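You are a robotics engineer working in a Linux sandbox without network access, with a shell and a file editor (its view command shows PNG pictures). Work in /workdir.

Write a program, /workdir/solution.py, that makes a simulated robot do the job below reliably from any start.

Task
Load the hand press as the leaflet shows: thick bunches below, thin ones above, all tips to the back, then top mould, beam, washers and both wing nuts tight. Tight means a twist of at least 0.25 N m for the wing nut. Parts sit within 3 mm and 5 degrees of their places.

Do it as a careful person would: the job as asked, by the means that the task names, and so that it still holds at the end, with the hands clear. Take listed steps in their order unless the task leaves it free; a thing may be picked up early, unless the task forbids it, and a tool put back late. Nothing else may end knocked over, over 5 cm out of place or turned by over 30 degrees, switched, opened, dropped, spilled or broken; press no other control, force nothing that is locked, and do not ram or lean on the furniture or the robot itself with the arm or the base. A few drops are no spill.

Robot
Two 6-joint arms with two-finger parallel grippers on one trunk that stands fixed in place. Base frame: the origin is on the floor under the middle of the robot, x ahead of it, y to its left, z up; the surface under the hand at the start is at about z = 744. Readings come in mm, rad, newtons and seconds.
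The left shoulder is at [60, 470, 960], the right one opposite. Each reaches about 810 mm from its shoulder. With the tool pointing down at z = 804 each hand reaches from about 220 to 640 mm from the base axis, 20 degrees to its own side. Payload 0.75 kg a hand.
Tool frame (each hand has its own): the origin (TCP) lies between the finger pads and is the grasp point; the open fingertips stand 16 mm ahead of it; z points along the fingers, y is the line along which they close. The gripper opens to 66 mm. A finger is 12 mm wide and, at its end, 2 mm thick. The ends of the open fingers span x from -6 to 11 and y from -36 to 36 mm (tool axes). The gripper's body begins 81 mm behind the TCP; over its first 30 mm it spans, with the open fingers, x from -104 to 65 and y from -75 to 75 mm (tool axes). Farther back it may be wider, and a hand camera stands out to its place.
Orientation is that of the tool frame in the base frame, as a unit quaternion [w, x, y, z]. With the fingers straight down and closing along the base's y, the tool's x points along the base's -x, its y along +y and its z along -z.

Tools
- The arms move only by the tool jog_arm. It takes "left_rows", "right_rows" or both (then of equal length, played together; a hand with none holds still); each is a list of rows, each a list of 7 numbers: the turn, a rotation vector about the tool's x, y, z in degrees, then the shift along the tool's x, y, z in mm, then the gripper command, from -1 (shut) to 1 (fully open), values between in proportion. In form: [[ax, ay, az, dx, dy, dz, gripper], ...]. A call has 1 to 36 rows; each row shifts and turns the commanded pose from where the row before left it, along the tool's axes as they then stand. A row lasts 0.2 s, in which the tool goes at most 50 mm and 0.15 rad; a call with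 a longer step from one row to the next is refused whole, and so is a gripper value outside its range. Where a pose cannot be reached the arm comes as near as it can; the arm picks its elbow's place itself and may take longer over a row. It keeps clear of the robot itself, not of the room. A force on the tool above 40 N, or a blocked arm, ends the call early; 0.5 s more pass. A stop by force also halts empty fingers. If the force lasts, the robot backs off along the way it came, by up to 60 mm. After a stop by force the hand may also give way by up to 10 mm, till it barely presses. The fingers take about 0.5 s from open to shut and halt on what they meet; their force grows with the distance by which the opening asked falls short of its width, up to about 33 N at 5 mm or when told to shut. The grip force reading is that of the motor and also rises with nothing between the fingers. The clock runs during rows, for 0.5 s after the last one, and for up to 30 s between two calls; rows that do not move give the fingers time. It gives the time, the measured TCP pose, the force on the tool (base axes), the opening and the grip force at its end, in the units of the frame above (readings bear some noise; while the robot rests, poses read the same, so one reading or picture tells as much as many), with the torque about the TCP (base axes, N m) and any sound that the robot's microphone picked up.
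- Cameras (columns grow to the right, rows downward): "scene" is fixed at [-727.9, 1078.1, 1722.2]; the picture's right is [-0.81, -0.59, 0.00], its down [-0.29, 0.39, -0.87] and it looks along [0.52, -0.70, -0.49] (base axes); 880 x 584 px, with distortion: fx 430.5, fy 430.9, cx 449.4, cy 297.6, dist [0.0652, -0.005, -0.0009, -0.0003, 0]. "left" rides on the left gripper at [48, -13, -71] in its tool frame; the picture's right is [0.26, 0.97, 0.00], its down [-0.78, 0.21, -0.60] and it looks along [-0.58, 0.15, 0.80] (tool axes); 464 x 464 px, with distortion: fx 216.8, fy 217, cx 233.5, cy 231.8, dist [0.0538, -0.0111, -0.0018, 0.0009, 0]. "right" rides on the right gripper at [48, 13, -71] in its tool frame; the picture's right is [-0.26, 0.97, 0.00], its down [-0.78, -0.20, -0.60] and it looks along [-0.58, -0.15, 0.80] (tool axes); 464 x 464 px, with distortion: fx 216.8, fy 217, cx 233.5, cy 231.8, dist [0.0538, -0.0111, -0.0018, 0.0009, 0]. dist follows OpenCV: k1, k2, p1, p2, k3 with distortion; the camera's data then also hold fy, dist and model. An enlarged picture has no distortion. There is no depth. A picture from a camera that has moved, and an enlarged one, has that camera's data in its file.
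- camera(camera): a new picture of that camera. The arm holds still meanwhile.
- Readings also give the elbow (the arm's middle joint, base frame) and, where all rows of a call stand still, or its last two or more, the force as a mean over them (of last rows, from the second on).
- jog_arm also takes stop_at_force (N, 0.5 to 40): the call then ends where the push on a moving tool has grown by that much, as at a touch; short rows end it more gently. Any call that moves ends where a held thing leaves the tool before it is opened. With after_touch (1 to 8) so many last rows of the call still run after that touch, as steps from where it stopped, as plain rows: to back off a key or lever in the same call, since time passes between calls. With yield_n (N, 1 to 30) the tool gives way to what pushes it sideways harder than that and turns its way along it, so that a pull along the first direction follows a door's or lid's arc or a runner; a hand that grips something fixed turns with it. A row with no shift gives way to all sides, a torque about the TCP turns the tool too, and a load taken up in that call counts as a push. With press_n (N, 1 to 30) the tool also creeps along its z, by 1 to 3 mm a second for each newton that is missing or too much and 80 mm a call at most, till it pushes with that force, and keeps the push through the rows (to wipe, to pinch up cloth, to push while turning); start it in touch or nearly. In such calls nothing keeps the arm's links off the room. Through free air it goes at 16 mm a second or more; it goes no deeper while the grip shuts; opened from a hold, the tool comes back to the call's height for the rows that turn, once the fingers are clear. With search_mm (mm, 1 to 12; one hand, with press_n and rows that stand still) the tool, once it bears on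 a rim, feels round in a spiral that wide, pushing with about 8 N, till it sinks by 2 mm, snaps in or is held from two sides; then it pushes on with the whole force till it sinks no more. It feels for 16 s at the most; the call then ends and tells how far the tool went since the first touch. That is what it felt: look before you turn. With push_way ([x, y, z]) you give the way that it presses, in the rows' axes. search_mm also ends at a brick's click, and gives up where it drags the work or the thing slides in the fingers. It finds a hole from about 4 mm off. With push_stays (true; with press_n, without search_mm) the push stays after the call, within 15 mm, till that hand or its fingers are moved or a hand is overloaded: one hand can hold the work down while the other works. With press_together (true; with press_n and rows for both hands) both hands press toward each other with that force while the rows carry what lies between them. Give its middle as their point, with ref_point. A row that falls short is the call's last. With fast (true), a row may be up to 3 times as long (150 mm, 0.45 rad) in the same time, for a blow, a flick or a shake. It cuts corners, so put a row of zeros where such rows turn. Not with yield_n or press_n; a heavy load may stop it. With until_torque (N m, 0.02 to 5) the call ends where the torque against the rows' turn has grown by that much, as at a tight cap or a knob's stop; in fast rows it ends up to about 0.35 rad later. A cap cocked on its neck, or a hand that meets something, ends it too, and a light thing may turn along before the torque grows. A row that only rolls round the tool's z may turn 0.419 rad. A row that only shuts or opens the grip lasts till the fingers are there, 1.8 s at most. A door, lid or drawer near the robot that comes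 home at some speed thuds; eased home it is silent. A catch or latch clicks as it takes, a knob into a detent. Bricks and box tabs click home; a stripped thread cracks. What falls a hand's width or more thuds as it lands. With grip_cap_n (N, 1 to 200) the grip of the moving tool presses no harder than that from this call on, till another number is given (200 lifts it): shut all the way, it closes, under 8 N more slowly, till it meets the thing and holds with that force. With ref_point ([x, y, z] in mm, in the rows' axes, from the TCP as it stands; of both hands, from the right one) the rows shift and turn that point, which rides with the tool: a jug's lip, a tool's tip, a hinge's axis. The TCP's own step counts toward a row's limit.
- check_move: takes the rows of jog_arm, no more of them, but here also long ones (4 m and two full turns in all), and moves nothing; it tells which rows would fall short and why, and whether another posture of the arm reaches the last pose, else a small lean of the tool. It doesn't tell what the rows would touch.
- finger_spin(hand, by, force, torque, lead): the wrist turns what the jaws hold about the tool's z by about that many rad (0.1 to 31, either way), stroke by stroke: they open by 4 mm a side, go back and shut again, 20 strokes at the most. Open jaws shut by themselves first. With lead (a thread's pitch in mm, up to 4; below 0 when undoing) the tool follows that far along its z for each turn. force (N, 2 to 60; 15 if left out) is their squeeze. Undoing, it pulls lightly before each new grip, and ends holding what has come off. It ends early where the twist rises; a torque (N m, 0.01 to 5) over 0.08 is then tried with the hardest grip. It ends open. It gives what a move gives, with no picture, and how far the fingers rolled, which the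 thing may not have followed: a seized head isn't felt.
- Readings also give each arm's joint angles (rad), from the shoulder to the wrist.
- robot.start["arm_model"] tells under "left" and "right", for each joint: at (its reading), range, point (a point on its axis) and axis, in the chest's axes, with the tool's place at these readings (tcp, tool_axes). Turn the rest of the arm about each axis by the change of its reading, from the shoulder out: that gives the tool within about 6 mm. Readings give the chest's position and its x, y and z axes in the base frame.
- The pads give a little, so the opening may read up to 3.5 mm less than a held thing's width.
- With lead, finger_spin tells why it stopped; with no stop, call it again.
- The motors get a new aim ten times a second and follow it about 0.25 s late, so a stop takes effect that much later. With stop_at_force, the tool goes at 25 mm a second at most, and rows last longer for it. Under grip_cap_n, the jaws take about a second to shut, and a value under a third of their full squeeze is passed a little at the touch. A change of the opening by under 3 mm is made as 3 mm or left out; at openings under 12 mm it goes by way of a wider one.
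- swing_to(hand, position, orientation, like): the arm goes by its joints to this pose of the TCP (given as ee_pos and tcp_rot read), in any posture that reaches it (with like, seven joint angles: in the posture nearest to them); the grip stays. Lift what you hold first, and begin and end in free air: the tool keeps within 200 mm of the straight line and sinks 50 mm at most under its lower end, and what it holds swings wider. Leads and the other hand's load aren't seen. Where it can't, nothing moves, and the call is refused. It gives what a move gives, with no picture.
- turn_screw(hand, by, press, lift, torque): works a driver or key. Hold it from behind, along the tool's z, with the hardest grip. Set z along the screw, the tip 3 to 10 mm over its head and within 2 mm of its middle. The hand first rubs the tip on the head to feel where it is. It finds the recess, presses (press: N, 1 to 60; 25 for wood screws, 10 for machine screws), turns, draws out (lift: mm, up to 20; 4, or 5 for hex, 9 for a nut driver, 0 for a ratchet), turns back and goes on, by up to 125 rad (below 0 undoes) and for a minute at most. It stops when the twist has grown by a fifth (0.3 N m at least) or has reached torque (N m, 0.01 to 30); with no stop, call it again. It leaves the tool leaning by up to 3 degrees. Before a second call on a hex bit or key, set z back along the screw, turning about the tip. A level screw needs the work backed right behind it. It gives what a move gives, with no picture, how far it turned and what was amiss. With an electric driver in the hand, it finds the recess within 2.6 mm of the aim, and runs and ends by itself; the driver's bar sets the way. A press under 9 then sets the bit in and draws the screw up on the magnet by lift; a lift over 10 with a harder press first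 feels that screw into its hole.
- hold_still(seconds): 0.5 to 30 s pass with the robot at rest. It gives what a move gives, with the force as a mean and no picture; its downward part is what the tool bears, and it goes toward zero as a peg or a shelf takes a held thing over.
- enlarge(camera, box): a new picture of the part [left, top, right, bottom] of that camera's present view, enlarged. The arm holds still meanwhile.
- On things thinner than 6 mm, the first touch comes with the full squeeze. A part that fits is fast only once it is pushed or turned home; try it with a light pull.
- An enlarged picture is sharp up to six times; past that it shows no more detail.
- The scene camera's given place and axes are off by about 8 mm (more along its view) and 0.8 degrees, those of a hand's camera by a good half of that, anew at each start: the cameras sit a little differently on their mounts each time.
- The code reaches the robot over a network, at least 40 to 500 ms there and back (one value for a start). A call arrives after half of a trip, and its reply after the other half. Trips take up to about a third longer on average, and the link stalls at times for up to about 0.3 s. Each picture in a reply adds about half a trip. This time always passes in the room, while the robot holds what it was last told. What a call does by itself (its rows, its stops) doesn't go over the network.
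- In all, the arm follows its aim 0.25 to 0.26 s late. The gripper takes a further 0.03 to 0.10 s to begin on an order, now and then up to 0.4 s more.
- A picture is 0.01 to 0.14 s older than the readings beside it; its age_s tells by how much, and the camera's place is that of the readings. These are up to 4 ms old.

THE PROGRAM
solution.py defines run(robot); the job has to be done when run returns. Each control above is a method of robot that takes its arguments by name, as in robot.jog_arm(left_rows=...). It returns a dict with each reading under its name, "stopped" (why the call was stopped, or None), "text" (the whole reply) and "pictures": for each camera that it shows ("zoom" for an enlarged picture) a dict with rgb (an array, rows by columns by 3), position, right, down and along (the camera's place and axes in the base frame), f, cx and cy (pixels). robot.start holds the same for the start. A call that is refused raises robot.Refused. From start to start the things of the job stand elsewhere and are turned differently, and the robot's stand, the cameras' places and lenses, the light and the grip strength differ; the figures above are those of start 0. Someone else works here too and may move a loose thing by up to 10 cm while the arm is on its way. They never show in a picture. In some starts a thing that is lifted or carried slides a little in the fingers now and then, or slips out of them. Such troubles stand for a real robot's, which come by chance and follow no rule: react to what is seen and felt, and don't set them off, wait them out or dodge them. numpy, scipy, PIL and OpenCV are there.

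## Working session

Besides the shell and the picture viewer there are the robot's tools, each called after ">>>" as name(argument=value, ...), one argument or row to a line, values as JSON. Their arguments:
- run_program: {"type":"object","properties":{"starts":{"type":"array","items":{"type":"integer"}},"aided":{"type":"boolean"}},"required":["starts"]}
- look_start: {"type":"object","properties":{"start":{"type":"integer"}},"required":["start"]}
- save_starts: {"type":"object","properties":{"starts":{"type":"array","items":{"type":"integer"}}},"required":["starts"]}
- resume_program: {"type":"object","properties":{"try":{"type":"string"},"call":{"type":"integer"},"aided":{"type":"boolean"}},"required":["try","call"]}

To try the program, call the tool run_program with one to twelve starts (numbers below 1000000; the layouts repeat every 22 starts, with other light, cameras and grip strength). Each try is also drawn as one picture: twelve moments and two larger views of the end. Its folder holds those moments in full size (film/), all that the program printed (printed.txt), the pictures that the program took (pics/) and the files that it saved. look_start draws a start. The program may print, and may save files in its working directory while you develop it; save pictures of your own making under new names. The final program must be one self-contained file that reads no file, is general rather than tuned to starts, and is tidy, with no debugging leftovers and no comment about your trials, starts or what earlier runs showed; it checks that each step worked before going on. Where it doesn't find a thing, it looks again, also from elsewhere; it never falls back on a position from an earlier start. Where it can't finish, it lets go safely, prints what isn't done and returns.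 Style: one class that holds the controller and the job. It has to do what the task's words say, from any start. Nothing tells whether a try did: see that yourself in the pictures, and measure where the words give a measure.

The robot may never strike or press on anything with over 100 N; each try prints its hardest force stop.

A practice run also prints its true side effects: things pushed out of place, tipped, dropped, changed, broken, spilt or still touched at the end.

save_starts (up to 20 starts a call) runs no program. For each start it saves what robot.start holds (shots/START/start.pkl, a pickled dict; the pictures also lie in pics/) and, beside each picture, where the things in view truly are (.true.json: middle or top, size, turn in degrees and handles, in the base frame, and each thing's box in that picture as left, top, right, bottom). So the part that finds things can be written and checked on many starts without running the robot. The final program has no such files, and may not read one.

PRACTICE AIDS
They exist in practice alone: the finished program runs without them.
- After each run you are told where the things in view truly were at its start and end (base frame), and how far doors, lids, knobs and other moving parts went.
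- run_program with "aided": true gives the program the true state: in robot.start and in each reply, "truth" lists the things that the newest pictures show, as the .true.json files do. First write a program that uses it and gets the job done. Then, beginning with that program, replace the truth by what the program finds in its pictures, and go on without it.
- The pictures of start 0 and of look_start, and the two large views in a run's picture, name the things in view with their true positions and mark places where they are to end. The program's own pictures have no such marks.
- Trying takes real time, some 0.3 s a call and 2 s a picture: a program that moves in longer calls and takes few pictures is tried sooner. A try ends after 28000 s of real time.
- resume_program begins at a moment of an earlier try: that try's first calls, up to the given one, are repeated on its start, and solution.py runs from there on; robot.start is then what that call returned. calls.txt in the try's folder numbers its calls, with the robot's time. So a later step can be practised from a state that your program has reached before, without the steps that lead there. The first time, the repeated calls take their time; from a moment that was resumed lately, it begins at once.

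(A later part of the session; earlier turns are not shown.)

```bash
cd /workdir/dev; cat parts/00_head.py parts/05_util.py parts/07_shapes.py parts/10_arm.py
```

```text
"""Loads a cigar hand press with two camera-guided arms.

Lengths are in mm and angles in rad. A pose is a 4 x 4 matrix in the base frame.
"""
from itertools import islice, product
from types import SimpleNamespace as Record

import cv2
import numpy as np
from scipy.linalg import block_diag
from scipy.sparse import coo_matrix
from scipy.sparse.csgraph import connected_components, dijkstra
from scipy.spatial import ConvexHull
from scipy.spatial.transform import Rotation

HANDS = ("left", "right")
SIDE = {"left": 1, "right": -1}
OTHER = {"left": "right", "right": "left"}
X, Y, Z = np.eye(3)
DOWN = np.diag([-1.0, 1.0, -1.0])

# The arm: link lengths, and each joint's stiffness, sag per mm of lever, and friction band.
JOINTS = [0, 1, 3, 4, 5, 6]
UPPER_ARM = np.array([59.55, 0.0, 300.0])
FOREARM = 300.0
WRIST = 199.744
STIFFNESS = 1e3 * np.array([43, 265, 227, 78, 37, 10.4])
SAG = 1e-5 * np.array([0, 4.3, 3.1, 9, 2.7, 0])
SLACK = 1e-3 * np.array([1.8, 2.0, 6.8, 1.7, 2.7, 1.7])
SPARE = np.array([0.03, 0.004, 0.03, 0.03, 0.02, 0.03])
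OPEN = 66.0
PICTURE = 464

# What is calibrated for each arm, with its likely size: joint offsets (6), the camera's shift
# and turn on its mount (6), and the shift and tilt of the arm's base (5).
ARM_SPREAD = np.array([0.02, 0.01, 0.01, 0.06, 0.03, 0.05] + [4.0] * 3 + [0.008] * 3
                      + [4.0] * 3 + [0.005] * 2)
VIEW_SPREAD = np.array([0.3] * 3 + [0.001] * 3)
RANGE_SPREAD = 0.012

ROUGH = (6, 6, 8, 0.005, 0.005, 0.03)
THREADED = (1, 1, 5, 0.025, 0.025, 0.006)

# The press and its parts, in their own axes: x from rod to rod, y to the back, z up from the foot.
LAYERS = ("middle mould", "press", "top mould", "beam")
FLAT = (*LAYERS, "leaflet", "board", "rack")
BUNCHES = ("thick bunch", "thin bunch")
SMALL = {"thin bunch": 6, "thick bunch": 6, "washer": 2, "wing nut": 2}
HOVER = 36.0
REGRASP = 14.0
CRAMP = 4.5
BITE = 2.0
BENCH = (625, 316)
REACH = ((120, -760), (900, 800))
HUBS = ((380, 0), (430, 330), (330, -80))
PATIENCE = 3
USUAL_TABLE = 740.0
ROD_X = (-131.0, 131.0)
ROD_TOP = 131.0
ROD_STEP = 104.0
NUT_SEAT = 118.5
TIGHT = 0.95
LEAD = 1.5 / (2 * np.pi)
RIB_X = (-85.0, 0.0, 85.0)
GROOVE_X = 35.0 * (np.arange(6) - 2.5)

# The leaflet's steps: what goes in, at which places along the press, and at what height.
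STEPS = [("thick bunch", GROOVE_X, 35.5), ("middle mould", [0], 36), ("thin bunch", GROOVE_X, 61.5),
         ("top mould", [0], 62), ("beam", [0], 96), ("washer", ROD_X, 116), ("wing nut", ROD_X, 127.5)]

# Where the left hand looks round from; the right hand mirrors it. Place, heading, lean and roll.
SURVEY = [(430, 170, 1000, -25, 40, 165), (400, 200, 985, -30, 15, 95), (330, 330, 1000, -20, 0, 20),
          (380, 470, 985, 0, 15, -70), (480, 520, 1000, 0, 36, -165), (620, 450, 975, -10, 55, -150),
          (470, 330, 975, -70, 65, -160), (330, 380, 990, 40, 50, -120), (330, 400, 1000, -20, 30, 135),
          (540, 330, 1000, -10, 50, 160)]

# Forces and torques, a row each, that shake a part over the step below the rods' threads.
SHAKE = (np.sin(np.outer(np.linspace(0, 2 * np.pi, 36), (3, 2, 0, 0, 0, 4))) * (4, 4, 0, 0, 0, 350)
         - (0, 0, 3, 0, 0, 0))

PARKED = np.array([-0.1, -0.3, 2.0, 0, 1.3, 0])

def rot_x(a):
    c, s = np.cos(a), np.sin(a)
    return np.array([[1, 0, 0], [0, c, -s], [0, s, c]])


def rot_y(a):
    c, s = np.cos(a), np.sin(a)
    return np.array([[c, 0, s], [0, 1, 0], [-s, 0, c]])


def rot_z(a):
    c, s = np.cos(a), np.sin(a)
    return np.array([[c, -s, 0], [s, c, 0], [0, 0, 1]])


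def rot(vector):
    """The rotation matrix of a rotation vector."""
    return cv2.Rodrigues(np.array(vector, float))[0]


def rotvec(matrix):
    return Rotation.from_matrix(matrix[:3, :3]).as_rotvec()


def frame(position=(0, 0, 0), rotation=np.eye(3)):
    pose = np.eye(4)
    pose[:3, :3] = rotation
    pose[:3, 3] = position
    return pose


def inverse(pose):
    return frame(-pose[:3, 3] @ pose[:3, :3], pose[:3, :3].T)


def apply(pose, points):
    return np.asarray(points, float) @ pose[:3, :3].T + pose[:3, 3]


def moved(pose, shift=(0, 0, 0), turn=(0, 0, 0)):
    """The pose shifted, and turned about its own origin, both in base axes."""
    return frame(pose[:3, 3] + shift, rot(turn) @ pose[:3, :3])


def gap(start, goal):
    """The shift and the turn that `moved` needs to get from one pose to another."""
    return np.r_[goal[:3, 3] - start[:3, 3], rotvec(goal[:3, :3] @ start[:3, :3].T)]


def blend(start, goal, share):
    step = gap(start, goal) * share
    return moved(start, step[:3], step[3:])


def norm(vectors):
    return np.linalg.norm(vectors, axis=-1)


def unit(vectors):
    vectors = np.asarray(vectors, float)
    return vectors / (norm(vectors)[..., None] + 1e-12)


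def skew(vectors):
    """The cross-product matrix of each vector."""
    return np.cross(np.eye(3), np.asarray(vectors)[..., None, :])


def lever(arm):
    """Carries a small shift and turn about one point over to a point that lies `arm` from it."""
    return np.block([[np.eye(3), -skew(arm)], [np.zeros((3, 3)), np.eye(3)]])


def leeway(spread, pose=np.eye(4)):
    """The likely shifts and turns of something, given along a pose's axes, as columns in base axes."""
    return block_diag(pose[:3, :3], pose[:3, :3]) * spread


def wrap(angle, period=2 * np.pi):
    return (angle + period / 2) % period - period / 2


def heading(vector):
    return np.arctan2(vector[1], vector[0])


def level(pose, height):
    """The pose set flat at a height."""
    return frame([*pose[:2, 3], height], rot_z(heading(pose[:3, 0])))


def leading(flags):
    """How many flags are set before the first that is not."""
    return int(np.argmin([*flags, False]))


def smooth(path):
    """Which steps of a joint path are within reach and free of jumps."""
    return np.abs(np.diff(path, axis=0)).max(1) < 0.5


def totals(index, values, count=None):
    """The sum of the values that share each index."""
    sums = np.zeros((count or index.max() + 1, *values.shape[1:]))
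    np.add.at(sums, index, values)
    return sums


def grid(low, high, step, height):
    """Places on a level, with x along the columns and y along the rows."""
    xs, ys = (np.arange(low[k], high[k], step, dtype=float) for k in (0, 1))
    return np.stack(np.broadcast_arrays(xs, ys[:, None], height), -1)


def sample(image, pixels, mode=cv2.INTER_LINEAR):
    return cv2.remap(image, np.asarray(pixels, np.float32), None, mode)


def tone(colours):
    return np.log(np.add(colours, 8, dtype=np.float32))


def alike(tones, shape):
    """How near, from 0 to 1, tones are to a shape's colour. Hue counts more than warmth or brightness."""
    odds = (tones - tone(shape.colour)) @ np.array([[-16, 32, -16], [6, 0, -6], [0, 4, 0]]).T
    return np.exp(-np.sum(odds ** 2, -1) / (10 if shape.matt else 25))


def pointing(bearing, lean, roll):
    """The tool pointing down, leaned out towards a bearing, and rolled about itself."""
    return rot_z(bearing) @ rot_y(-lean) @ DOWN @ rot_z(roll)



LOOKS = np.array([frame(rotation=pointing(*np.radians([bearing, lean, roll]))) for lean in range(0, 61, 15)
                  for bearing in range(0, 360 if lean else 1, 30) for roll in range(0, 360, 30)])

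# A thing's edges are samples, each a row of: point, tangent, the wall that hangs from the edge,
# and a radius (for the outline of a round body, whose point lies on its axis).

def polygon(corners, height, wall, spacing=10.0):
    """The edges of a level face. Counter-clockwise for a solid, clockwise for a hollow."""
    corners, rows = np.array(corners, float), []
    for a, b in zip(corners, np.roll(corners, -1, 0)):
        count = max(1, int(norm(b - a) / spacing))
        rows += [[*(a + (b - a) * (k + 1) / (count + 1)), height, *unit(b - a), 0, 0, 0, -wall, 0]
                 for k in range(count)]
    return np.array(rows)


def rectangle(x, half_x, half_y, height, wall):
    return polygon([[x - half_x, -half_y], [x + half_x, -half_y], [x + half_x, half_y],
                    [x - half_x, half_y]], height, wall)


def circle(x, radius, height, wall, count=12):
    """The rim of a level disc or, with a negative radius, of a hole."""
    return np.array([[x + abs(radius) * np.cos(a), radius * np.sin(a), height, -np.sin(a),
                      np.sign(radius) * np.cos(a), 0, 0, 0, -wall, 0]
                     for a in np.arange(count) * 2 * np.pi / count])


def flanks(x, heights, radii):
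    """Both outlines of an upright round body."""
    radii = np.broadcast_to(radii, len(heights))
    return np.array([[x, 0, z, 0, 0, side, 0, 0, 0, r] for z, r in zip(heights, radii)
                     for side in (1, -1)])


def eared_board(ear, height):
    half = np.array([[-111, -75], [111, -75], [111, -20], [ear, -20], [ear, 20], [111, 20]])
    return polygon([*half, *-half], height, height)


def holes(height):
    return np.vstack([circle(x, -5.5, height, height) for x in ROD_X])


def grooves(half, height):
    return np.vstack([polygon([[x - half, -66], [x - half, 43], [x - 0.86 * half, 52], [x - 3, 66],
                               [x + 3, 66], [x + 0.86 * half, 52], [x + half, 43], [x + half, -66]],
                              height, 12) for x in GROOVE_X])


def wings():
    """The outlines of both faces of a wing nut's wings."""
    upright = rot_x(np.pi / 2)
    right, left = np.array(WING), np.array(WING[::-1]) * [-1, 1]
    face = np.vstack([polygon(corners, 1.75, 3.5, 2.5) for corners in (right, left)])
    face = face[np.abs(face[:, 0]) > 11]
    return np.vstack([face @ block_diag(*[turn.T] * 3, 1) for turn in (upright, rot_z(np.pi) @ upright)])


def solid(corners, planes=None):
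    """A convex solid: its corners, the planes of its faces, and the box round it."""
    corners = np.array(corners, float)
    if planes is None:
        planes = np.unique(ConvexHull(corners).equations.round(5), axis=0)
    return Record(corners=corners, planes=planes, bounds=np.concatenate([corners.min(0), -corners.max(0)]))


def placed(solids, pose):
    back = inverse(pose)
    return [solid(apply(pose, s.corners), s.planes @ back) for s in solids]


def distance(body, points):
    """How far points lie outside a solid; a little less than that near its edges."""
    return (body.planes[:, :3] @ np.atleast_2d(points).T + body.planes[:, 3:]).max(0)


def block(low, high):
    return solid(list(product(*zip(low, high))))


def box(x, half_x, half_y, top):
    return block((x - half_x, -half_y, 0), (x + half_x, half_y, top))


def lathe(x, profile, count=12):
    """An upright round solid, from its heights and radii."""
    return solid([[x + r * np.cos(a), r * np.sin(a), z] for z, r in profile
                  for a in np.arange(count) * 2 * np.pi / count])


def skin(solids, spacing):
    """Points that cover the faces of some solids."""
    points = []
    for body in solids:
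        points.append(body.corners)
        for triangle in body.corners[ConvexHull(body.corners).simplices]:
            count = int(2 * norm(np.ptp(triangle, axis=0)) / spacing) + 1
            shares = [(i, j, count - i - j) for i in range(count + 1) for j in range(count + 1 - i)]
            points.append(np.array(shares) @ triangle / count)
    points = np.vstack(points)
    return points[np.unique(points // spacing, axis=0, return_index=True)[1]]


# The gripper in the tool's frame: the finger on the +y side when shut, and the body behind it.
FINGER = solid([[x, y, z] for z, xs, ys in [(16, (-1, 10), (0, 2.5)), (-55, (-22, 24), (7, 28)),
                                            (-75, (-26, 24), (9, 34))] for x in xs for y in ys])
PALM = [block((-22, -75, -112), (22, 75, -81)), block((-104, -22, -135), (-22, 22, -88)),
        block((22, -28, -112), (65, 28, -78)), block((-35, -38, -235), (35, 38, -112))]
FINGER_SKIN = np.vstack([skin([FINGER], 9), *(p for p in skin([FINGER], 3) if p[2] > 2)])
PALM_SKIN = np.vstack([skin(PALM[:3], 14), skin(PALM[3:], 30)])
PAD = np.array([(x, 0, 16 - back) for back in np.arange(0, 45, 0.5) for x in np.arange(-15, 20, 0.5)
                if -1 - 0.3 * back <= x <= 10 + 0.2 * back])
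FOREARM_SOLID = block((-40, -40, -40), (40, 40, FOREARM))
PLATFORM = block((-200, -612, 745), (172, 612, 848))


def pinches(yaws, low, face, width, wide, place=(0, 0), cost=0.0, sink=0.0, most=63, step=7, rest=np.eye(4)):
    """Holds at every lean, as poses of the tool in a thing's frame.

    The fingers close across `place`, along y turned by each yaw, from `wide` to `width`. They
    reach down to the height `low` and touch the thing between the two heights of `face`. Their
    last `sink` mm go into a hollow or press on the ground. All this is for the thing at `rest`.
    """
    holds = []
    for lean in np.radians(np.arange(-most, most + 1, step)):
        turn = rot_y(-lean) @ DOWN
        pad = PAD @ turn.T
        rise = low - pad[:, 2].min()
        touch = pad[(pad[:, 2] + rise >= face[0]) & (pad[:, 2] + rise <= face[1])]
        holds += [Record(pose=inverse(rest) @ frame((*place, 0), rot_z(yaw)) @ frame((-touch[:, 0].mean(), 0, rise), turn),
                         width=width, wide=wide, sink=sink, cost=cost + lean ** 2) for yaw in np.radians(yaws)]
    return holds


def turns(axis, degrees):
    return [frame(rotation=rot(axis * angle)) for angle in np.radians(degrees)]


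def shape(edges, solids, spacing=9.0, holds=(), twins=(np.eye(4),), loose=(4, 4, 1, 0.005, 0.005, 0.02), drop=0, matt=False, holes=(), tilts=(0,), slide=(3, 0.7, 2, 0.02, 0.1, 0.02), **more):
    """A kind of thing. `twins` are the turns that leave it looking the same."""
    holds = [hold for hold in holds
             if min(distance(body, apply(hold.pose, PALM_SKIN)).min() for body in solids) > 5]
    points = skin(solids, spacing)
    return Record(edges=np.vstack(edges), solids=solids, skin=points, middle=(points.min(0) + points.max(0)) / 2, holds=holds,
                  size=norm(np.ptp(points, axis=0)) / 2, loose=loose, twins=np.array(twins), drop=drop, matt=matt, tilts=tilts, slide=slide, holes=np.outer(holes, X), **more)


def bunch(radius, colour, tint):
    """A bunch about its middle, with its tip towards +y."""
    heights, laid = np.r_[-60:38:6, 40:64:2.5], rot_x(-np.pi / 2)
    profile = np.array([(-65, 1), (34, 1), (42, 0.92), (50, 0.75), (58, 0.5), (65, 0.2)]) * (1, radius)
    edges = np.vstack([flanks(0, heights, np.interp(heights, *zip(*profile))),
                       circle(0, -radius, -65, -100, 24), circle(0, 0.2 * radius, 65, 10, 8)])
    holds = [hold for y in (0, -17, 17, -34, 34, -50)
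             for hold in pinches((90, -90), -4.5, (-1, 1), 2 * radius, 2 * radius + 8, (0, y), abs(y / 17) ** 3)]
    holds += pinches((90, -90), -1.5, (-1, 1), 2 * radius, 2 * radius + 8, cost=60, sink=2)
    return shape([edges @ block_diag(*[laid.T] * 3, 1)], placed([lathe(0, profile)], frame(rotation=laid)),
                 5, holds, turns(Y, np.arange(0, 360, 10)), radius=radius, weight=0.2, squeeze=5, drop=10, matt=True, lies_on=("rack", "board", "press", "middle mould"), colour=colour, tint=tint, spot=(radius, 63),
< truncated lines 376-407 >
...0, PALE), (0, 111, 75, PALE), *((x, 12.7, 67.5, BROWN) for x in RIB_X)],
        holes=ROD_X, weight=4.7, squeeze=200),
    "beam": shape(
        [rectangle(0, 150, 19, 20, 20), holes(20)], [box(0, 150, 19, 20)],
        holds=[hold for x in range(-120, 121, 10) for hold in pinches([0], 5, (0, 20), 38, 54, (x, 0), abs(x) / 25 + (x / 85) ** 10)], drop=6,
        twins=turns(Z, (0, 180)), patches=[(0, 150, 19, RED)], holes=ROD_X, weight=1.5, squeeze=200),
    "washer": shape(
        [circle(0, 15, 2.5, 2.5, 32), circle(0, -5.3, 2.5, 2.5, 16)], [lathe(0, [(0, 15), (2.5, 15)], 16)], 4,
        holds=pinches([0], -3, (-1, 2), 29, 40, sink=4, most=49), twins=turns(Z, np.arange(0, 360, 10)), slide=(2, 0.5, 2, 0.02, 0.3, 0.02), holes=[0], weight=0.1, squeeze=200,
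        matt=True, lies_on=(*LAYERS, "rack", "board"), colour=(222, 216, 212), tint=(-3, -3, 7), spot=(15, 15), rests=[frame(), frame(8 * Z)], loose=(4, 4, 3, 0.03, 0.03, 0.001)),
    "wing nut": shape(
        [wings(), circle(0, 8.5, 12, 12, 20), circle(0, -5, 12, 12, 16), circle(0, -10.5, 0, -12, 20),
         circle(0, 5, 0, -12, 16), flanks(0, [2, 4, 6, 8, 10], [10.2, 9.8, 9.5, 9.2, 8.8])],
        [lathe(0, [(0, 10.5), (12, 8.5)], 16),
         *(solid([[side * x, y, z] for x, z in WING for y in (-2, 2)]) for side in (1, -1))], 4,
        holds=pinches([0], 2.5, (2, 12), 20, 34) + pinches([90], 11, (14.5, 20), 50, 62, cost=15)
        + pinches((90, -90), -2, (1, 5), 50, 62, (0, -4), 20, 3, 49, rest=LYING),
        twins=turns(Z, (0, 180)), holes=[0], weight=0.3, squeeze=200, lies_on=(*LAYERS, "rack", "board"), colour=(122, 96, 52), tint=(-4, 9, -5), spot=(10, 27),
        rests=[turn @ rest for turn in turns(Z, (68, 90, 112, -79, -101)) for rest in (
            frame(), frame(rotation=rot_x(0.45)), frame(rotation=rot_y(0.35)), LYING)],
        tilts=(0, 0.45, 1.93), loose=(4, 4, 4, 0.2, 0.2, 0.15)),
    "thick bunch": bunch(10.0, (102, 75, 55), (5, -5, 0)),
    "thin bunch": bunch(8.0, (173, 133, 77), (0, 3.5, -3.5)),
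}

class Trouble(Exception):
    """A step did not work."""


class Thing:
    """Something on the table. `screens` are the solids that may hide it from a camera."""

    def __init__(self, kind, pose):
        self.kind, self.shape, self.pose = kind, SHAPES[kind], pose
        self.screens, self.matt, self.done = [], self.shape.matt, False

    @property
    def middle(self):
        return apply(self.pose, self.shape.middle)


class PressLoader:
    """The controller for both arms and the job of loading the press."""

    def __init__(self, robot):
        self.robot = robot
        self.reading = dict(robot.start)
        self.arms = {}
        for hand in HANDS:
            model = robot.start["arm_model"][hand]
            shoulder = np.round(np.add(model["point"][1], robot.start["chest position"]))
            arm = Record(shoulder=shoulder, limits=np.array(model["range"])[JOINTS] + np.outer(SPARE, (1, -1)),
                         error=np.zeros(len(ARM_SPREAD)), load=0.0,
                         grip=OPEN, held=None)
            self.arms[hand] = arm
            arm.q = self.read_joints(hand)
            tool = self.chain(hand, arm.q)[0]
            arm.command = frame(tool[:3, 3] + 9 * Z, DOWN)
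            camera = self.stated_pose(robot.start["pictures"][hand])
            arm.mount = inverse(tool) @ camera
            arm.lens = self.optics(robot.start["pictures"][hand])
        self.table = USUAL_TABLE
        self.things = []

    # ------------------------------------------------------------------ kinematics

    def chain(self, hand, q):
        """The tool's pose as the motors see it, and a point and the axis of each joint."""
        sign, shoulder = -SIDE[hand], self.arms[hand].shoulder
        waist = rot_z(sign * q[0])
        elbow = shoulder + waist @ rot_y(q[1]) @ UPPER_ARM
        forearm = waist @ rot_y(q[1] + q[2]) @ rot_z(sign * q[3])
        wrist = elbow + FOREARM * forearm[:, 2]
        tool = forearm @ rot_y(q[4]) @ rot_z(sign * q[5])
        points = np.array([shoulder, shoulder, elbow, wrist, wrist, wrist])
        axes = np.array([sign * Z, waist[:, 1], waist[:, 1], sign * forearm[:, 2], forearm[:, 1],
                         sign * tool[:, 2]])
        return frame(wrist + WRIST * tool[:, 2], tool), points, axes

    def base_error(self, hand, error):
        shoulder, tilt = self.arms[hand].shoulder, rot([error[15], error[16], 0])
        return frame(shoulder + error[12:15] - tilt @ shoulder, tilt)

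    def tool_at(self, hand, q, error=None):
        """Where the tool truly is at these joint readings."""
        error = self.arms[hand].error if error is None else error
        return self.base_error(hand, error) @ self.chain(hand, q + error[:6])[0]

    def tool(self, hand):
        return self.tool_at(hand, self.arms[hand].q)

    def mount(self, hand, error=None):
        """The hand camera's true pose in the tool's frame."""
        error = self.arms[hand].error if error is None else error
        return moved(self.arms[hand].mount, error[6:9], error[9:12])

    def solve_all(self, hand, poses, flex):
        """The joint readings that truly put the tool at each pose, or NaN where it is out of reach.

        The sign of `flex` says which way the wrist is to be bent.
        """
        arm, sign, flex = self.arms[hand], -SIDE[hand], np.sign(flex)
        poses = inverse(self.base_error(hand, arm.error)) @ poses
        wrist = poses[:, :3, 3] - WRIST * poses[:, :3, 2] - arm.shoulder
        upper, crank = norm(UPPER_ARM), np.arctan2(UPPER_ARM[0], UPPER_ARM[2])
        cosine = np.clip((norm(wrist) ** 2 - upper ** 2 - FOREARM ** 2) / (2 * upper * FOREARM), -1, 1)
        bend, waist = np.arccos(cosine), heading(wrist.T)
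        lean = (np.arctan2(norm(wrist[:, :2]), wrist[:, 2])
                - np.arctan2(FOREARM * np.sin(bend), upper + FOREARM * cosine))
        m = Rotation.from_euler("zy", -np.c_[waist, lean + bend]).as_matrix() @ poses[:, :3, :3]
        q = np.c_[sign * waist, lean - crank, bend + crank, sign * heading(flex * m[:, :, 2].T),
                  flex * np.arccos(np.clip(m[:, 2, 2], -1, 1)),
                  sign * np.arctan2(flex * m[:, 2, 1], -flex * m[:, 2, 0])] - arm.error[:6]
        within = np.all((q > arm.limits[:, 0]) & (q < arm.limits[:, 1]), 1)
        q[~within | (np.abs(cosine) > 0.997) | (flex * q[:, 4] < 0.15)] = np.nan
        return q

    def solve(self, hand, pose, flex=1):
        q = self.solve_all(hand, pose[None], flex)[0]
        return None if np.isnan(q[0]) else q

    def read_joints(self, hand):
        """The joint angles, sharpened by the finer readings of the tool's and the elbow's places."""
        q = np.array(self.reading[hand + "_joint angles"])[JOINTS]
        pose, points, axes = self.chain(hand, q)
        turn = Rotation.from_quat(np.roll(self.reading[hand + "_tcp_rot"], -1)).as_matrix()
        elbow = np.cross(axes, points[2] - points).T * [1, 1, 0, 0, 0, 0]
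        slopes = np.vstack([np.cross(axes, pose[:3, 3] - points).T, axes.T, elbow, np.eye(6)])
        misses = np.r_[gap(pose, frame(self.reading[hand + "_ee_pos"], turn)),
                       self.reading[hand + "_elbow"] - points[2], np.zeros(6)]
        noise = np.repeat([0.05, 0.0007, 0.05, 0.0006, 0.0006], 3)
        return q + np.linalg.lstsq(slopes / noise[:, None], misses / noise, rcond=None)[0]

    # ------------------------------------------------------------------ motion

    def call(self, name, **arguments):
        reply = getattr(self.robot, name)(**arguments)
        if "left_ee_pos" in reply:
            self.reading = reply
            for hand, arm in self.arms.items():
                arm.q = self.read_joints(hand)
                if arm.held:
                    arm.held.pose = self.tool(hand) @ arm.hold
        return reply

    def opening(self, hand):
        return self.reading[hand + "_opening"]

    def row(self, hand, pose):
        """The jog row that takes a hand's commanded pose to this one."""
        arm = self.arms[hand]
        step = inverse(arm.command) @ pose
        turn, shift = np.degrees(rotvec(step)).round(1), step[:3, 3].round(1)
        arm.command = arm.command @ frame(shift, rot(np.radians(turn)))
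        return np.r_[turn, shift, 2 * arm.grip / OPEN - 1].tolist()

    def drive(self, aims, **options):
        """Plays joint aims on one or both hands, a row each unless that is too far."""
        poses = [[self.arms[hand].command for hand in aims]]
        for joints in zip(*aims.values()):
            pairs = [(last, self.chain(hand, q)[0]) for last, hand, q in zip(poses[-1], aims, joints)]
            count = 1 + int(np.max(norm([gap(*pair).reshape(2, 3) for pair in pairs]) / (48, 0.14)))
            poses += [[blend(*pair, (k + 1) / count) for pair in pairs] for k in range(count)]
        for first in range(1, len(poses), 36):
            rows = {hand + "_rows": [self.row(hand, step[k]) for step in poses[first:first + 36]] for k, hand in enumerate(aims)}
            reply = self.call("jog_arm", **rows, **options)
            if reply["stopped"] or "out of reach" in reply["text"]:
                for hand in aims:
                    arm = self.arms[hand]
                    arm.command = self.chain(hand, self.aim(hand, arm.q, 0))[0]
                raise Trouble(reply["stopped"] or "the arm fell short")

    def aim(self, hand, q, way):
        """The aim that brings the joints to q against the arm's weight, its load and its friction."""
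        arm = self.arms[hand]
        tool, points, axes = self.chain(hand, q)
        sag = (SAG * np.cross(axes, apply(tool, -100 * Z) - points)[:, 2]
               + arm.load / STIFFNESS * np.cross(axes, tool[:3, 3] - points)[:, 2])
        return q + sag + way * (SLACK + np.abs(sag) * [0, 0.52, 0, 0, 0, 0])

    def follow(self, paths, free=True, rest=0, **options):
        """Follows joint paths. In free air, what is missed at the end corrects later aims."""
        aims, ways = {}, {}
        for hand, path in paths.items():
            path = self.eased(self.arms[hand], path, free) if len(paths) == 1 else path
            ways[hand] = self.friction_ways(self.arms[hand].q, path)
            aims[hand] = [self.aim(hand, q, way) for q, way in zip(path, ways[hand])]
            aims[hand] += aims[hand][-1:] * rest
        self.drive(aims, **options)
        for hand, path in paths.items():
            arm, aim = self.arms[hand], aims[hand][-1]
            if free and np.abs(path[-1] - arm.q).max() < 0.2:
                miss = 0.6 * np.abs(ways[hand][-1]) * np.clip(path[-1] - arm.q, -0.03, 0.03)
                arm.command = arm.command @ inverse(self.chain(hand, aim)[0]) @ self.chain(hand, aim - miss)[0]

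    @staticmethod
    def eased(arm, path, free):
        """A path on which a stretched arm goes slowly and does not move shoulder and elbow against each other.

        Their friction together would read as a force that stops the arm, so the rising one goes first.
        """
        steps = [arm.q]
        for a, b in zip([arm.q, *path], path):
            for q in np.linspace(a, b, 2 + int(abs(b[2] - a[2]) / (0.05 if min(a[2], b[2]) < 0.95 + 0.05 * arm.load else 0.25)))[1:]:
                step = (q - steps[-1]) * (0, 1, 1, 0, 0, 0)
                if free and step[1] * step[2] < 0 and q[2] < (0.8 + 0.06 * arm.load if step[2] > 0 else 0.72):
                    steps += [np.where(step > 0, steps[-1], q)] * 2 + [q]
                steps.append(q)
        return steps[1:]

    @staticmethod
    def friction_ways(start, path, width=0.0015):
        """For each step and joint, the side (-1 to 1) from which the joint is being dragged."""
        way, ways = np.zeros(6), []
        for step in np.diff([start, *path], axis=0):
            way = np.clip(way + step / width, -1, 1)
            if step[1:3].any():
                way[1:3] *= step[1:3] != 0
            ways.append(way)
        return np.array(ways)

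    def joint_line(self, hand, start, goal, count=None):
        """A straight path in joint space, in steps that fit into jog rows."""
        return list(np.linspace(start, goal, (count or self.row_count(hand, start, goal)) + 1)[1:])

    def row_count(self, hand, start, goal):
        poses = [self.chain(hand, q)[0] for q in np.linspace(start, goal, 7)]
        steps = np.array([gap(a, b) for a, b in zip(poses, poses[1:])])
        return int(6 * max(norm(steps[:, :3]).max() / 26, norm(steps[:, 3:]).max() / 0.1)) + 1


    def straight(self, hand, start, goal, step=25.0):
        """A straight path of the tool from joint angles to a pose."""
        begin, path = self.tool_at(hand, start), [start]
        way = gap(begin, goal)
        count = int(max(norm(way[:3]) / step, norm(way[3:]) / 0.08)) + 1
        for share in np.arange(1, count + 1) / count:
            q = self.solve(hand, blend(begin, goal, share), start[4])
                raise Trouble("a pose is out of reach")
            path.append(q)
        return path[1:]

    def persist(self, hand, find_path, **options):
        """Follows a path, and finds it anew after a stop by the joints' friction."""
        for attempt in range(4):
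            path = find_path()
            try:
                return self.follow({hand: path}, **options)
            except Trouble as trouble:
                if attempt == 3 or not self.still_holds(hand):
                    raise trouble

    def still_holds(self, hand):
        arm = self.arms[hand]
        return not arm.held or self.opening(hand) > 0.6 * arm.way.hold.width

    def glide(self, hand, goal, step=25.0, **options):
        self.persist(hand, lambda: self.straight(hand, self.arms[hand].q, goal, step), **options)

    def settle(self, hand, goal, across=1.0, height=1.5, tries=5):
        """Brings the tool to a pose and corrects it till it is that near."""
        held = self.arms[hand].held
        for _ in range(tries):
            miss = gap(self.tool(hand), goal)
            if max(norm(miss[:2]), norm(miss[3:]) * (0.7 * held.shape.size if held else 40)) < across and abs(miss[2]) < height:
                return
            self.glide(hand, goal, 12, rest=1)

    def bear(self, hand, wrenches, **options):
        """Leans on what the tool touches with each force (N) and torque (N mm) in turn, a row each."""
        q = self.arms[hand].q
        tool, points, axes = self.chain(hand, q)
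        torques = wrenches @ np.vstack([np.cross(axes, tool[:3, 3] - points).T, axes.T]) / STIFFNESS
        self.drive({hand: [self.aim(hand, q, np.clip(lean / 0.003, -1, 1)) + lean for lean in torques]}, **options)

    def set_grip(self, hand, opening, rows=3, **options):
        self.arms[hand].grip = opening
        still = [0.0] * 6 + [2 * opening / OPEN - 1]
        self.call("jog_arm", **{hand + "_rows": [still] * rows}, **options)
```

```bash
cd /workdir/dev; sed -n 155,195p parts/07_shapes.py; cat parts/20_view.py parts/30_calib.py
```

```text
    holds += pinches((90, -90), -1.5, (-1, 1), 2 * radius, 2 * radius + 8, cost=60, sink=2)
    return shape([edges @ block_diag(*[laid.T] * 3, 1)], placed([lathe(0, profile)], frame(rotation=laid)),
                 5, holds, turns(Y, np.arange(0, 360, 10)), radius=radius, weight=0.2, squeeze=5, drop=10, matt=True, lies_on=("rack", "board", "press", "middle mould"), colour=colour, tint=tint, spot=(radius, 63),
                 rests=[moved(turn, radius * Z) for turn in turns(Z, (0, 180))], loose=(4, 4, 3, 0.07, 0.07, 0.06))


MAT, PALE, ORANGE = (75, 73, 71), (230, 218, 180), (220, 175, 125)
BROWN, RED, GREEN, WHITE = (130, 88, 68), (175, 60, 58), (58, 90, 72), (215, 212, 208)
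WING = [(9, 2), (16, 4.2), (25, 14.5), (24.8, 20), (21.5, 24), (15.5, 23.3), (8, 12)]
LYING = frame((0, 12, 10.5), rot_x(1.93))

NUT_GRIPS = pinches([0], 2, (10, 20), 19, OPEN, most=70, step=2)

SHAPES = {
    "leaflet": shape(
        [rectangle(0, 218, 155, 0, 1) @ block_diag(*[rot_x(-np.pi / 3)] * 3, 1) + np.r_[0, 17.5, 134, [0] * 7]],
        [solid([[x, y, z] for x in (-218, 218) for y, z in ((-60, 0), (95, 270), (160, 0))])], 40,
        patches=[(0, 218, 60, WHITE)]),
    "rack": shape([rectangle(0, 109, 70, 8, 8)],
                  [box(0, 109, 70, 8), *(block((-106, y - 4, 0), (106, y + 4, 15)) for y in (-34, 34))], 20,
                  patches=[(0, 109, 70, PALE)]),
    "board": shape([rectangle(0, 125, 30, 8, 8)], [box(0, 125, 30, 8)], 20, patches=[(0, 125, 30, PALE)]),
    "press": shape(
        [rectangle(0, 111, 75, 36, 24), grooves(10.75, 36),
         *(flanks(x, np.arange(40, 101, 5), 5) for x in ROD_X), *(circle(x, 4, ROD_TOP, 3, 20) for x in ROD_X)],
        [box(0, 162, 85, 12), box(0, 111, 75, 36), *(lathe(x, [(0, 5), (ROD_TOP - 3, 5), (ROD_TOP, 4)]) for x in ROD_X)],
        patches=[(0, 162, 85, GREEN), (0, 111, 75, PALE)]),
    "middle mould": shape(
        [eared_board(172, 26), holes(26), grooves(8.7, 26)], [box(0, 111, 75, 26), box(0, 172, 20, 26)],
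        holds=[hold for x in (0, -35, 35) for hold in pinches((90, -90), 21, (22, 26), 17.2, 32, (x, 0), abs(x), 7)], patches=[(0, 172, 20, ORANGE), (0, 111, 75, ORANGE)], holes=ROD_X, weight=4.7, squeeze=200),
    "top mould": shape(
        [eared_board(150, 18), holes(18), *(rectangle(x, 12.7, 67.5, 34, 16) for x in RIB_X)],
        [box(0, 111, 75, 18), box(0, 150, 20, 18), *(box(x, 12.7, 67.5, 34) for x in RIB_X)],
        holds=[hold for x, y in ((0, 0), (0, -25), (0, 25), (-85, 0), (85, 0))
               for hold in pinches((90, -90), 21, (21, 34), 25.5, 42, (x, y), abs(x) / 4 + abs(y) / 8)], patches=[(0, 150, 20, PALE), (0, 111, 75, PALE), *((x, 12.7, 67.5, BROWN) for x in RIB_X)],
        holes=ROD_X, weight=4.7, squeeze=200),
    "beam": shape(
        [rectangle(0, 150, 19, 20, 20), holes(20)], [box(0, 150, 19, 20)],
        holds=[hold for x in range(-120, 121, 10) for hold in pinches([0], 5, (0, 20), 38, 54, (x, 0), abs(x) / 25 + (x / 85) ** 10)], drop=6,
        twins=turns(Z, (0, 180)), patches=[(0, 150, 19, RED)], holes=ROD_X, weight=1.5, squeeze=200),
    "washer": shape(
    # ------------------------------------------------------------------ pictures

    @staticmethod
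    def stated_pose(picture):
        axes = np.column_stack([picture["right"], picture["down"], picture["along"]])
        return frame(picture["position"], Rotation.from_matrix(axes).as_matrix())

    @staticmethod
    def optics(picture):
        return Record(focal=np.array([picture["f"], picture.get("fy", picture["f"])]),
                      centre=np.array([picture["cx"], picture["cy"]]) - 0.5,
                      dist=np.array(picture.get("dist", np.zeros(5)), float))

    def make_view(self, hand, picture):
        """A picture together with the joint readings and the true camera pose that go with it."""
        arm = self.arms[hand]
        pose, points, axes = self.chain(hand, arm.q)
        slopes = np.vstack([np.cross(axes, pose[:3, 3] - points).T, 200 * axes.T])
        drift = gap(pose, self.stated_pose(picture) @ inverse(arm.mount)) * np.repeat([1, 200], 3)
        q = arm.q + np.linalg.solve(slopes.T @ slopes + 900 * np.eye(6), slopes.T @ drift)
        view = Record(hand=hand, q=q, rgb=np.ascontiguousarray(picture["rgb"], np.uint8),
                      opening=self.opening(hand), pose=self.tool_at(hand, q) @ self.mount(hand),
                      blockers=self.arm_solids(OTHER[hand]), **vars(self.optics(picture)))
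        return self.prepare(view)

    def prepare(self, view):
        view.blur = max(1.0, np.sqrt(view.focal[0] / 400))
        view.light = cv2.GaussianBlur((view.rgb / np.float32(255)) ** 2, (0, 0), 0.8 * view.blur)
        view.free, view.play = self.past_fingers(view), np.zeros(6)
        return view

    def look(self, hand):
        return self.make_view(hand, self.call("camera", camera=hand)["pictures"][hand])


    def lens(self, hand):
        """A hand's camera as it stands now, without a picture."""
        return Record(**vars(self.arms[hand].lens), pose=self.tool(hand) @ self.mount(hand))

    def zoom(self, hand, points, margin):
        """An enlarged picture that holds these points with a margin."""
        pixels = self.project(self.lens(hand), np.vstack([points + margin * way for way in (X, -X, Y, -Y, Z, -Z)]))
        low, high = pixels.min(0), pixels.max(0)
        size = max((high - low).max(), PICTURE / 6)
        if size > 0.8 * PICTURE:
            return self.look(hand)
        corner = np.clip((low + high - size) / 2, 0, PICTURE - size)
        reply = self.call("enlarge", camera=hand, box=[int(v) for v in (*corner, *(corner + size))])
        return self.make_view(hand, reply["pictures"]["zoom"])

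    @staticmethod
    def project(view, points):
        """The pixels at which points show. Those behind the camera land far outside."""
        local = (np.asarray(points, float) - view.pose[:3, 3]) @ view.pose[:3, :3]
        flat = local[..., :2] / np.maximum(local[..., 2:], 0.05 * norm(local)[..., None] + 1e-6)
        return PressLoader.distort(view, flat) * view.focal + view.centre

    @staticmethod
    def distort(view, flat):
        k1, k2, p1, p2, _ = view.dist
        x, y = np.moveaxis(np.clip(flat, -1.5, 1.5), -1, 0)
        r2 = np.minimum(x * x + y * y, 2.5)
        return flat * (1 + k1 * r2 + k2 * r2 * r2)[..., None] + np.stack(
            [2 * p1 * x * y + p2 * (r2 + 2 * x * x), 2 * p2 * x * y + p1 * (r2 + 2 * y * y)], -1)

    def undistort(self, view, pixels):
        flat = seen = (np.asarray(pixels, float) - view.centre) / view.focal
        for _ in range(6):
            flat = flat + seen - self.distort(view, flat)
        return flat

    def rays(self, view, pixels):
        flat = self.undistort(view, pixels)
        return unit(flat @ view.pose[:3, :2].T + view.pose[:3, 2])

    def on_level(self, view, pixels, height):
        """Where the rays through these pixels meet a level plane."""
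        rays, eye = self.rays(view, pixels), view.pose[:3, 3]
        return eye + rays * (height - eye[2]) / np.minimum(rays[..., 2:], -0.05)

    def outline(self, view, points):
        """The outline of a convex solid in a view."""
        return cv2.convexHull(np.round(self.project(view, points)).astype(np.int32))

    def past_fingers(self, view):
        """The mask of the pixels that the hand's own fingers leave free."""
        free = np.ones(view.rgb.shape[:2], np.uint8)
        for finger in self.hand_solids(view.pose @ inverse(self.mount(view.hand)), view.opening)[:2]:
            cv2.fillConvexPoly(free, self.outline(view, finger.corners), 0)
        return cv2.erode(free, np.ones((5, 5), np.uint8), iterations=1 + round(2 * view.blur ** 2),
                         borderValue=0)

    # ------------------------------------------------------------------ calibration

    def camera_slopes(self, view):
        """How a view's camera shifts and turns with each calibrated value of its arm."""
        tool, points, axes = self.chain(view.hand, view.q + self.arms[view.hand].error[:6])
        eye, slopes = view.pose[:3, 3], np.zeros((6, len(ARM_SPREAD)))
        slopes[:, :6] = np.vstack([np.cross(axes, eye - points).T, axes.T])
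        slopes[:, 6:12] = block_diag(tool[:3, :3], tool[:3, :3])
        slopes[:5, 12:] = np.eye(5)
        slopes[:3, 15:] = np.cross([X, Y], eye - points[0]).T
        return slopes

    def features(self, view):
        free = cv2.erode(view.free, np.ones((15, 15), np.uint8))
        finder = cv2.SIFT_create(1500, 3, 0.012, 10, 1.6, cv2.CV_32F, True)
        spots, looks = finder.detectAndCompute(cv2.cvtColor(view.rgb, cv2.COLOR_RGB2GRAY), free)
        pixels = np.array([spot.pt for spot in spots]).reshape(-1, 2)
        looks = np.zeros((0, 128), np.float32) if looks is None else looks
        return Record(flat=self.undistort(view, pixels), rays=self.rays(view, pixels),
                      looks=np.sqrt(looks / looks.sum(1)[:, None]), eye=view.pose[:3, 3],
                      size=np.array([spot.size for spot in spots]))

    @staticmethod
    def match(a, b):
        """The indices of the features that two views have in common."""
        none = np.zeros((2, 0), int)
        if min(len(a.looks), len(b.looks)) < 15:
            return none
        likeness = a.looks @ b.looks.T
        own, mate = np.arange(len(likeness)), likeness.argmax(1)
        best, mutual = likeness[own, mate], likeness.argmax(0)[mate] == own
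        likeness[own, mate] = 0
        skewed = np.abs(np.cross(a.rays, b.rays[mate]) @ unit(a.eye - b.eye))
        own = own[mutual & (1 - best < 0.62 * (1 - likeness.max(1))) & (skewed < 0.14)]
        if len(own) < 14:
            return none
        agree = cv2.findEssentialMat(a.flat[own], b.flat[mate[own]], np.eye(3), cv2.RANSAC,
                                     0.99, 0.005)[1]
        if agree is None or agree.sum() < 12:
            return none
        own = own[agree.ravel() > 0]
        return np.array([own, mate[own]])

    def sightings(self, views):
        """Features seen from three or more places, and first guesses of where they are."""
        found = [self.features(view) for view in views]
        first = np.cumsum([0] + [len(f.flat) for f in found])
        pairs = np.hstack([self.match(a, b) + [[first[i]], [first[j]]]
                           for i, a in enumerate(found) for j, b in enumerate(found[:i])])
        links = coo_matrix((np.ones(pairs.shape[1]), pairs), shape=(first[-1], first[-1]))
        track = connected_components(links, directed=False)[1]
        kept = np.bincount(track)[track] >= 3
        flat, rays, size = (np.concatenate([getattr(f, name) for f in found])[kept]
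                            for name in ("flat", "rays", "size"))
        seen = Record(view=np.repeat(np.arange(len(views)), np.diff(first))[kept], flat=flat,
                      point=np.unique(track[kept], return_inverse=True)[1],
                      weight=1 / (1 + (size / 6) ** 2))
        eyes = np.array([f.eye for f in found])[seen.view]
        guess = eyes + rays * np.clip(-300 / np.minimum(rays[:, 2:], -0.01), 100, 900)
        across = np.eye(3) - rays[:, :, None] * rays[:, None]
        seen.places = np.linalg.solve(
            totals(seen.point, across + 0.02 * np.eye(3)),
            totals(seen.point, across @ eyes[..., None] + 0.02 * guess[..., None]))[..., 0]
        return seen

    @staticmethod
    def feature_terms(seen, views, scale):
        """The normal equations that the sightings give for the poses of all cameras."""
        poses, focal = np.array([view.pose for view in views])[seen.view], views[0].focal[0]
        turned, offsets = poses[:, :3, :3].swapaxes(1, 2), seen.places[seen.point] - poses[:, :3, 3]
        local = (turned @ offsets[..., None])[..., 0]
        depth = np.maximum(local[:, 2:], 30)
        flat = local[:, :2] / depth
        seen.miss = focal * (seen.flat - flat)
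        weight = 10 * seen.weight * (local[:, 2] > 30) / (1 + (norm(seen.miss) / scale) ** 2) ** 2
        by_point = focal / depth[..., None] * (turned[:, :2] - flat[..., None] * turned[:, 2:])
        terms = np.concatenate([by_point, -by_point, by_point @ skew(offsets), seen.miss[..., None]], 2)
        terms = weight[:, None, None] * terms.swapaxes(1, 2) @ terms
        of_point, of_view = totals(seen.point, terms), totals(seen.view, terms, len(views))
        mixed = np.zeros((len(views), len(of_point), 6, 3))
        np.add.at(mixed, (seen.view, seen.point), terms[:, 3:9, :3])
        ease = np.linalg.inv(of_point[:, :3, :3] + 1e-4 * np.eye(3))
        seen.drag, mixed = (m.swapaxes(1, 2).reshape(6 * len(views), -1) for m in (mixed @ ease, mixed))
        seen.places += (ease @ of_point[:, :3, 9:])[..., 0]
        return (block_diag(*of_view[:, 3:9, 3:9]) - seen.drag @ mixed.T,
                of_view[:, 3:9, 9].ravel() - seen.drag @ of_point[:, :3, 9].ravel())

    def calibrate(self, views, seen, scales, things=()):
        """Adjusts both arms' errors till all views agree and the given things lie on one level."""
        size, count = len(ARM_SPREAD), 6 * len(views)
        spread = np.r_[ARM_SPREAD, ARM_SPREAD, np.tile(VIEW_SPREAD, len(views)),
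                       np.full(3 * len(things) + 1, 100)]
        for scale in scales:
            state = np.concatenate([*(self.arms[hand].error for hand in HANDS),
                                    *(view.play for view in views), np.zeros(3 * len(things) + 1)])
            cameras = np.eye(count, len(state), 2 * size)
            cameras[:, :2 * size] = np.vstack([
                np.kron(np.eye(2)[HANDS.index(view.hand)], self.camera_slopes(view)) for view in views])
            stiff, pull = self.feature_terms(seen, views, scale)
            stiff = cameras.T @ stiff @ cameras + np.diag(spread ** -2)
            pull = cameras.T @ pull - state / spread ** 2
            slides = np.zeros((len(things), 6, len(state)))
            for k, (thing, slide) in enumerate(zip(things, slides)):
                slide[[2, 0, 1, 5], [-1, -3 * k - 2, -3 * k - 3, -3 * k - 4]] = 1
                for view, camera in zip(views, np.split(cameras, len(views))):
                    terms = self.edge_terms(view, thing, thing.pose, 1)
                    link = slide - lever(thing.pose[:3, 3] - view.pose[:3, 3]) @ camera
                    stiff, pull = stiff + link.T @ terms.stiff @ link, pull + link.T @ terms.pull
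            step = np.linalg.solve(stiff, pull)
            seen.places -= (cameras @ step @ seen.drag).reshape(-1, 3)
            state += step
            self.table += step[-1]
            self.arms["left"].error, self.arms["right"].error = state[:size], state[size:2 * size]
            for thing, slide in zip(things, slides):
                thing.pose = moved(thing.pose, *np.split(slide @ step, 2))
            for view, view.play in zip(views, state[2 * size:][:count].reshape(-1, 6)):
                view.pose = moved(self.tool_at(view.hand, view.q) @ self.mount(view.hand),
                                  *np.split(view.play, 2))
        self.cov = np.linalg.inv(stiff)  #DBG
```

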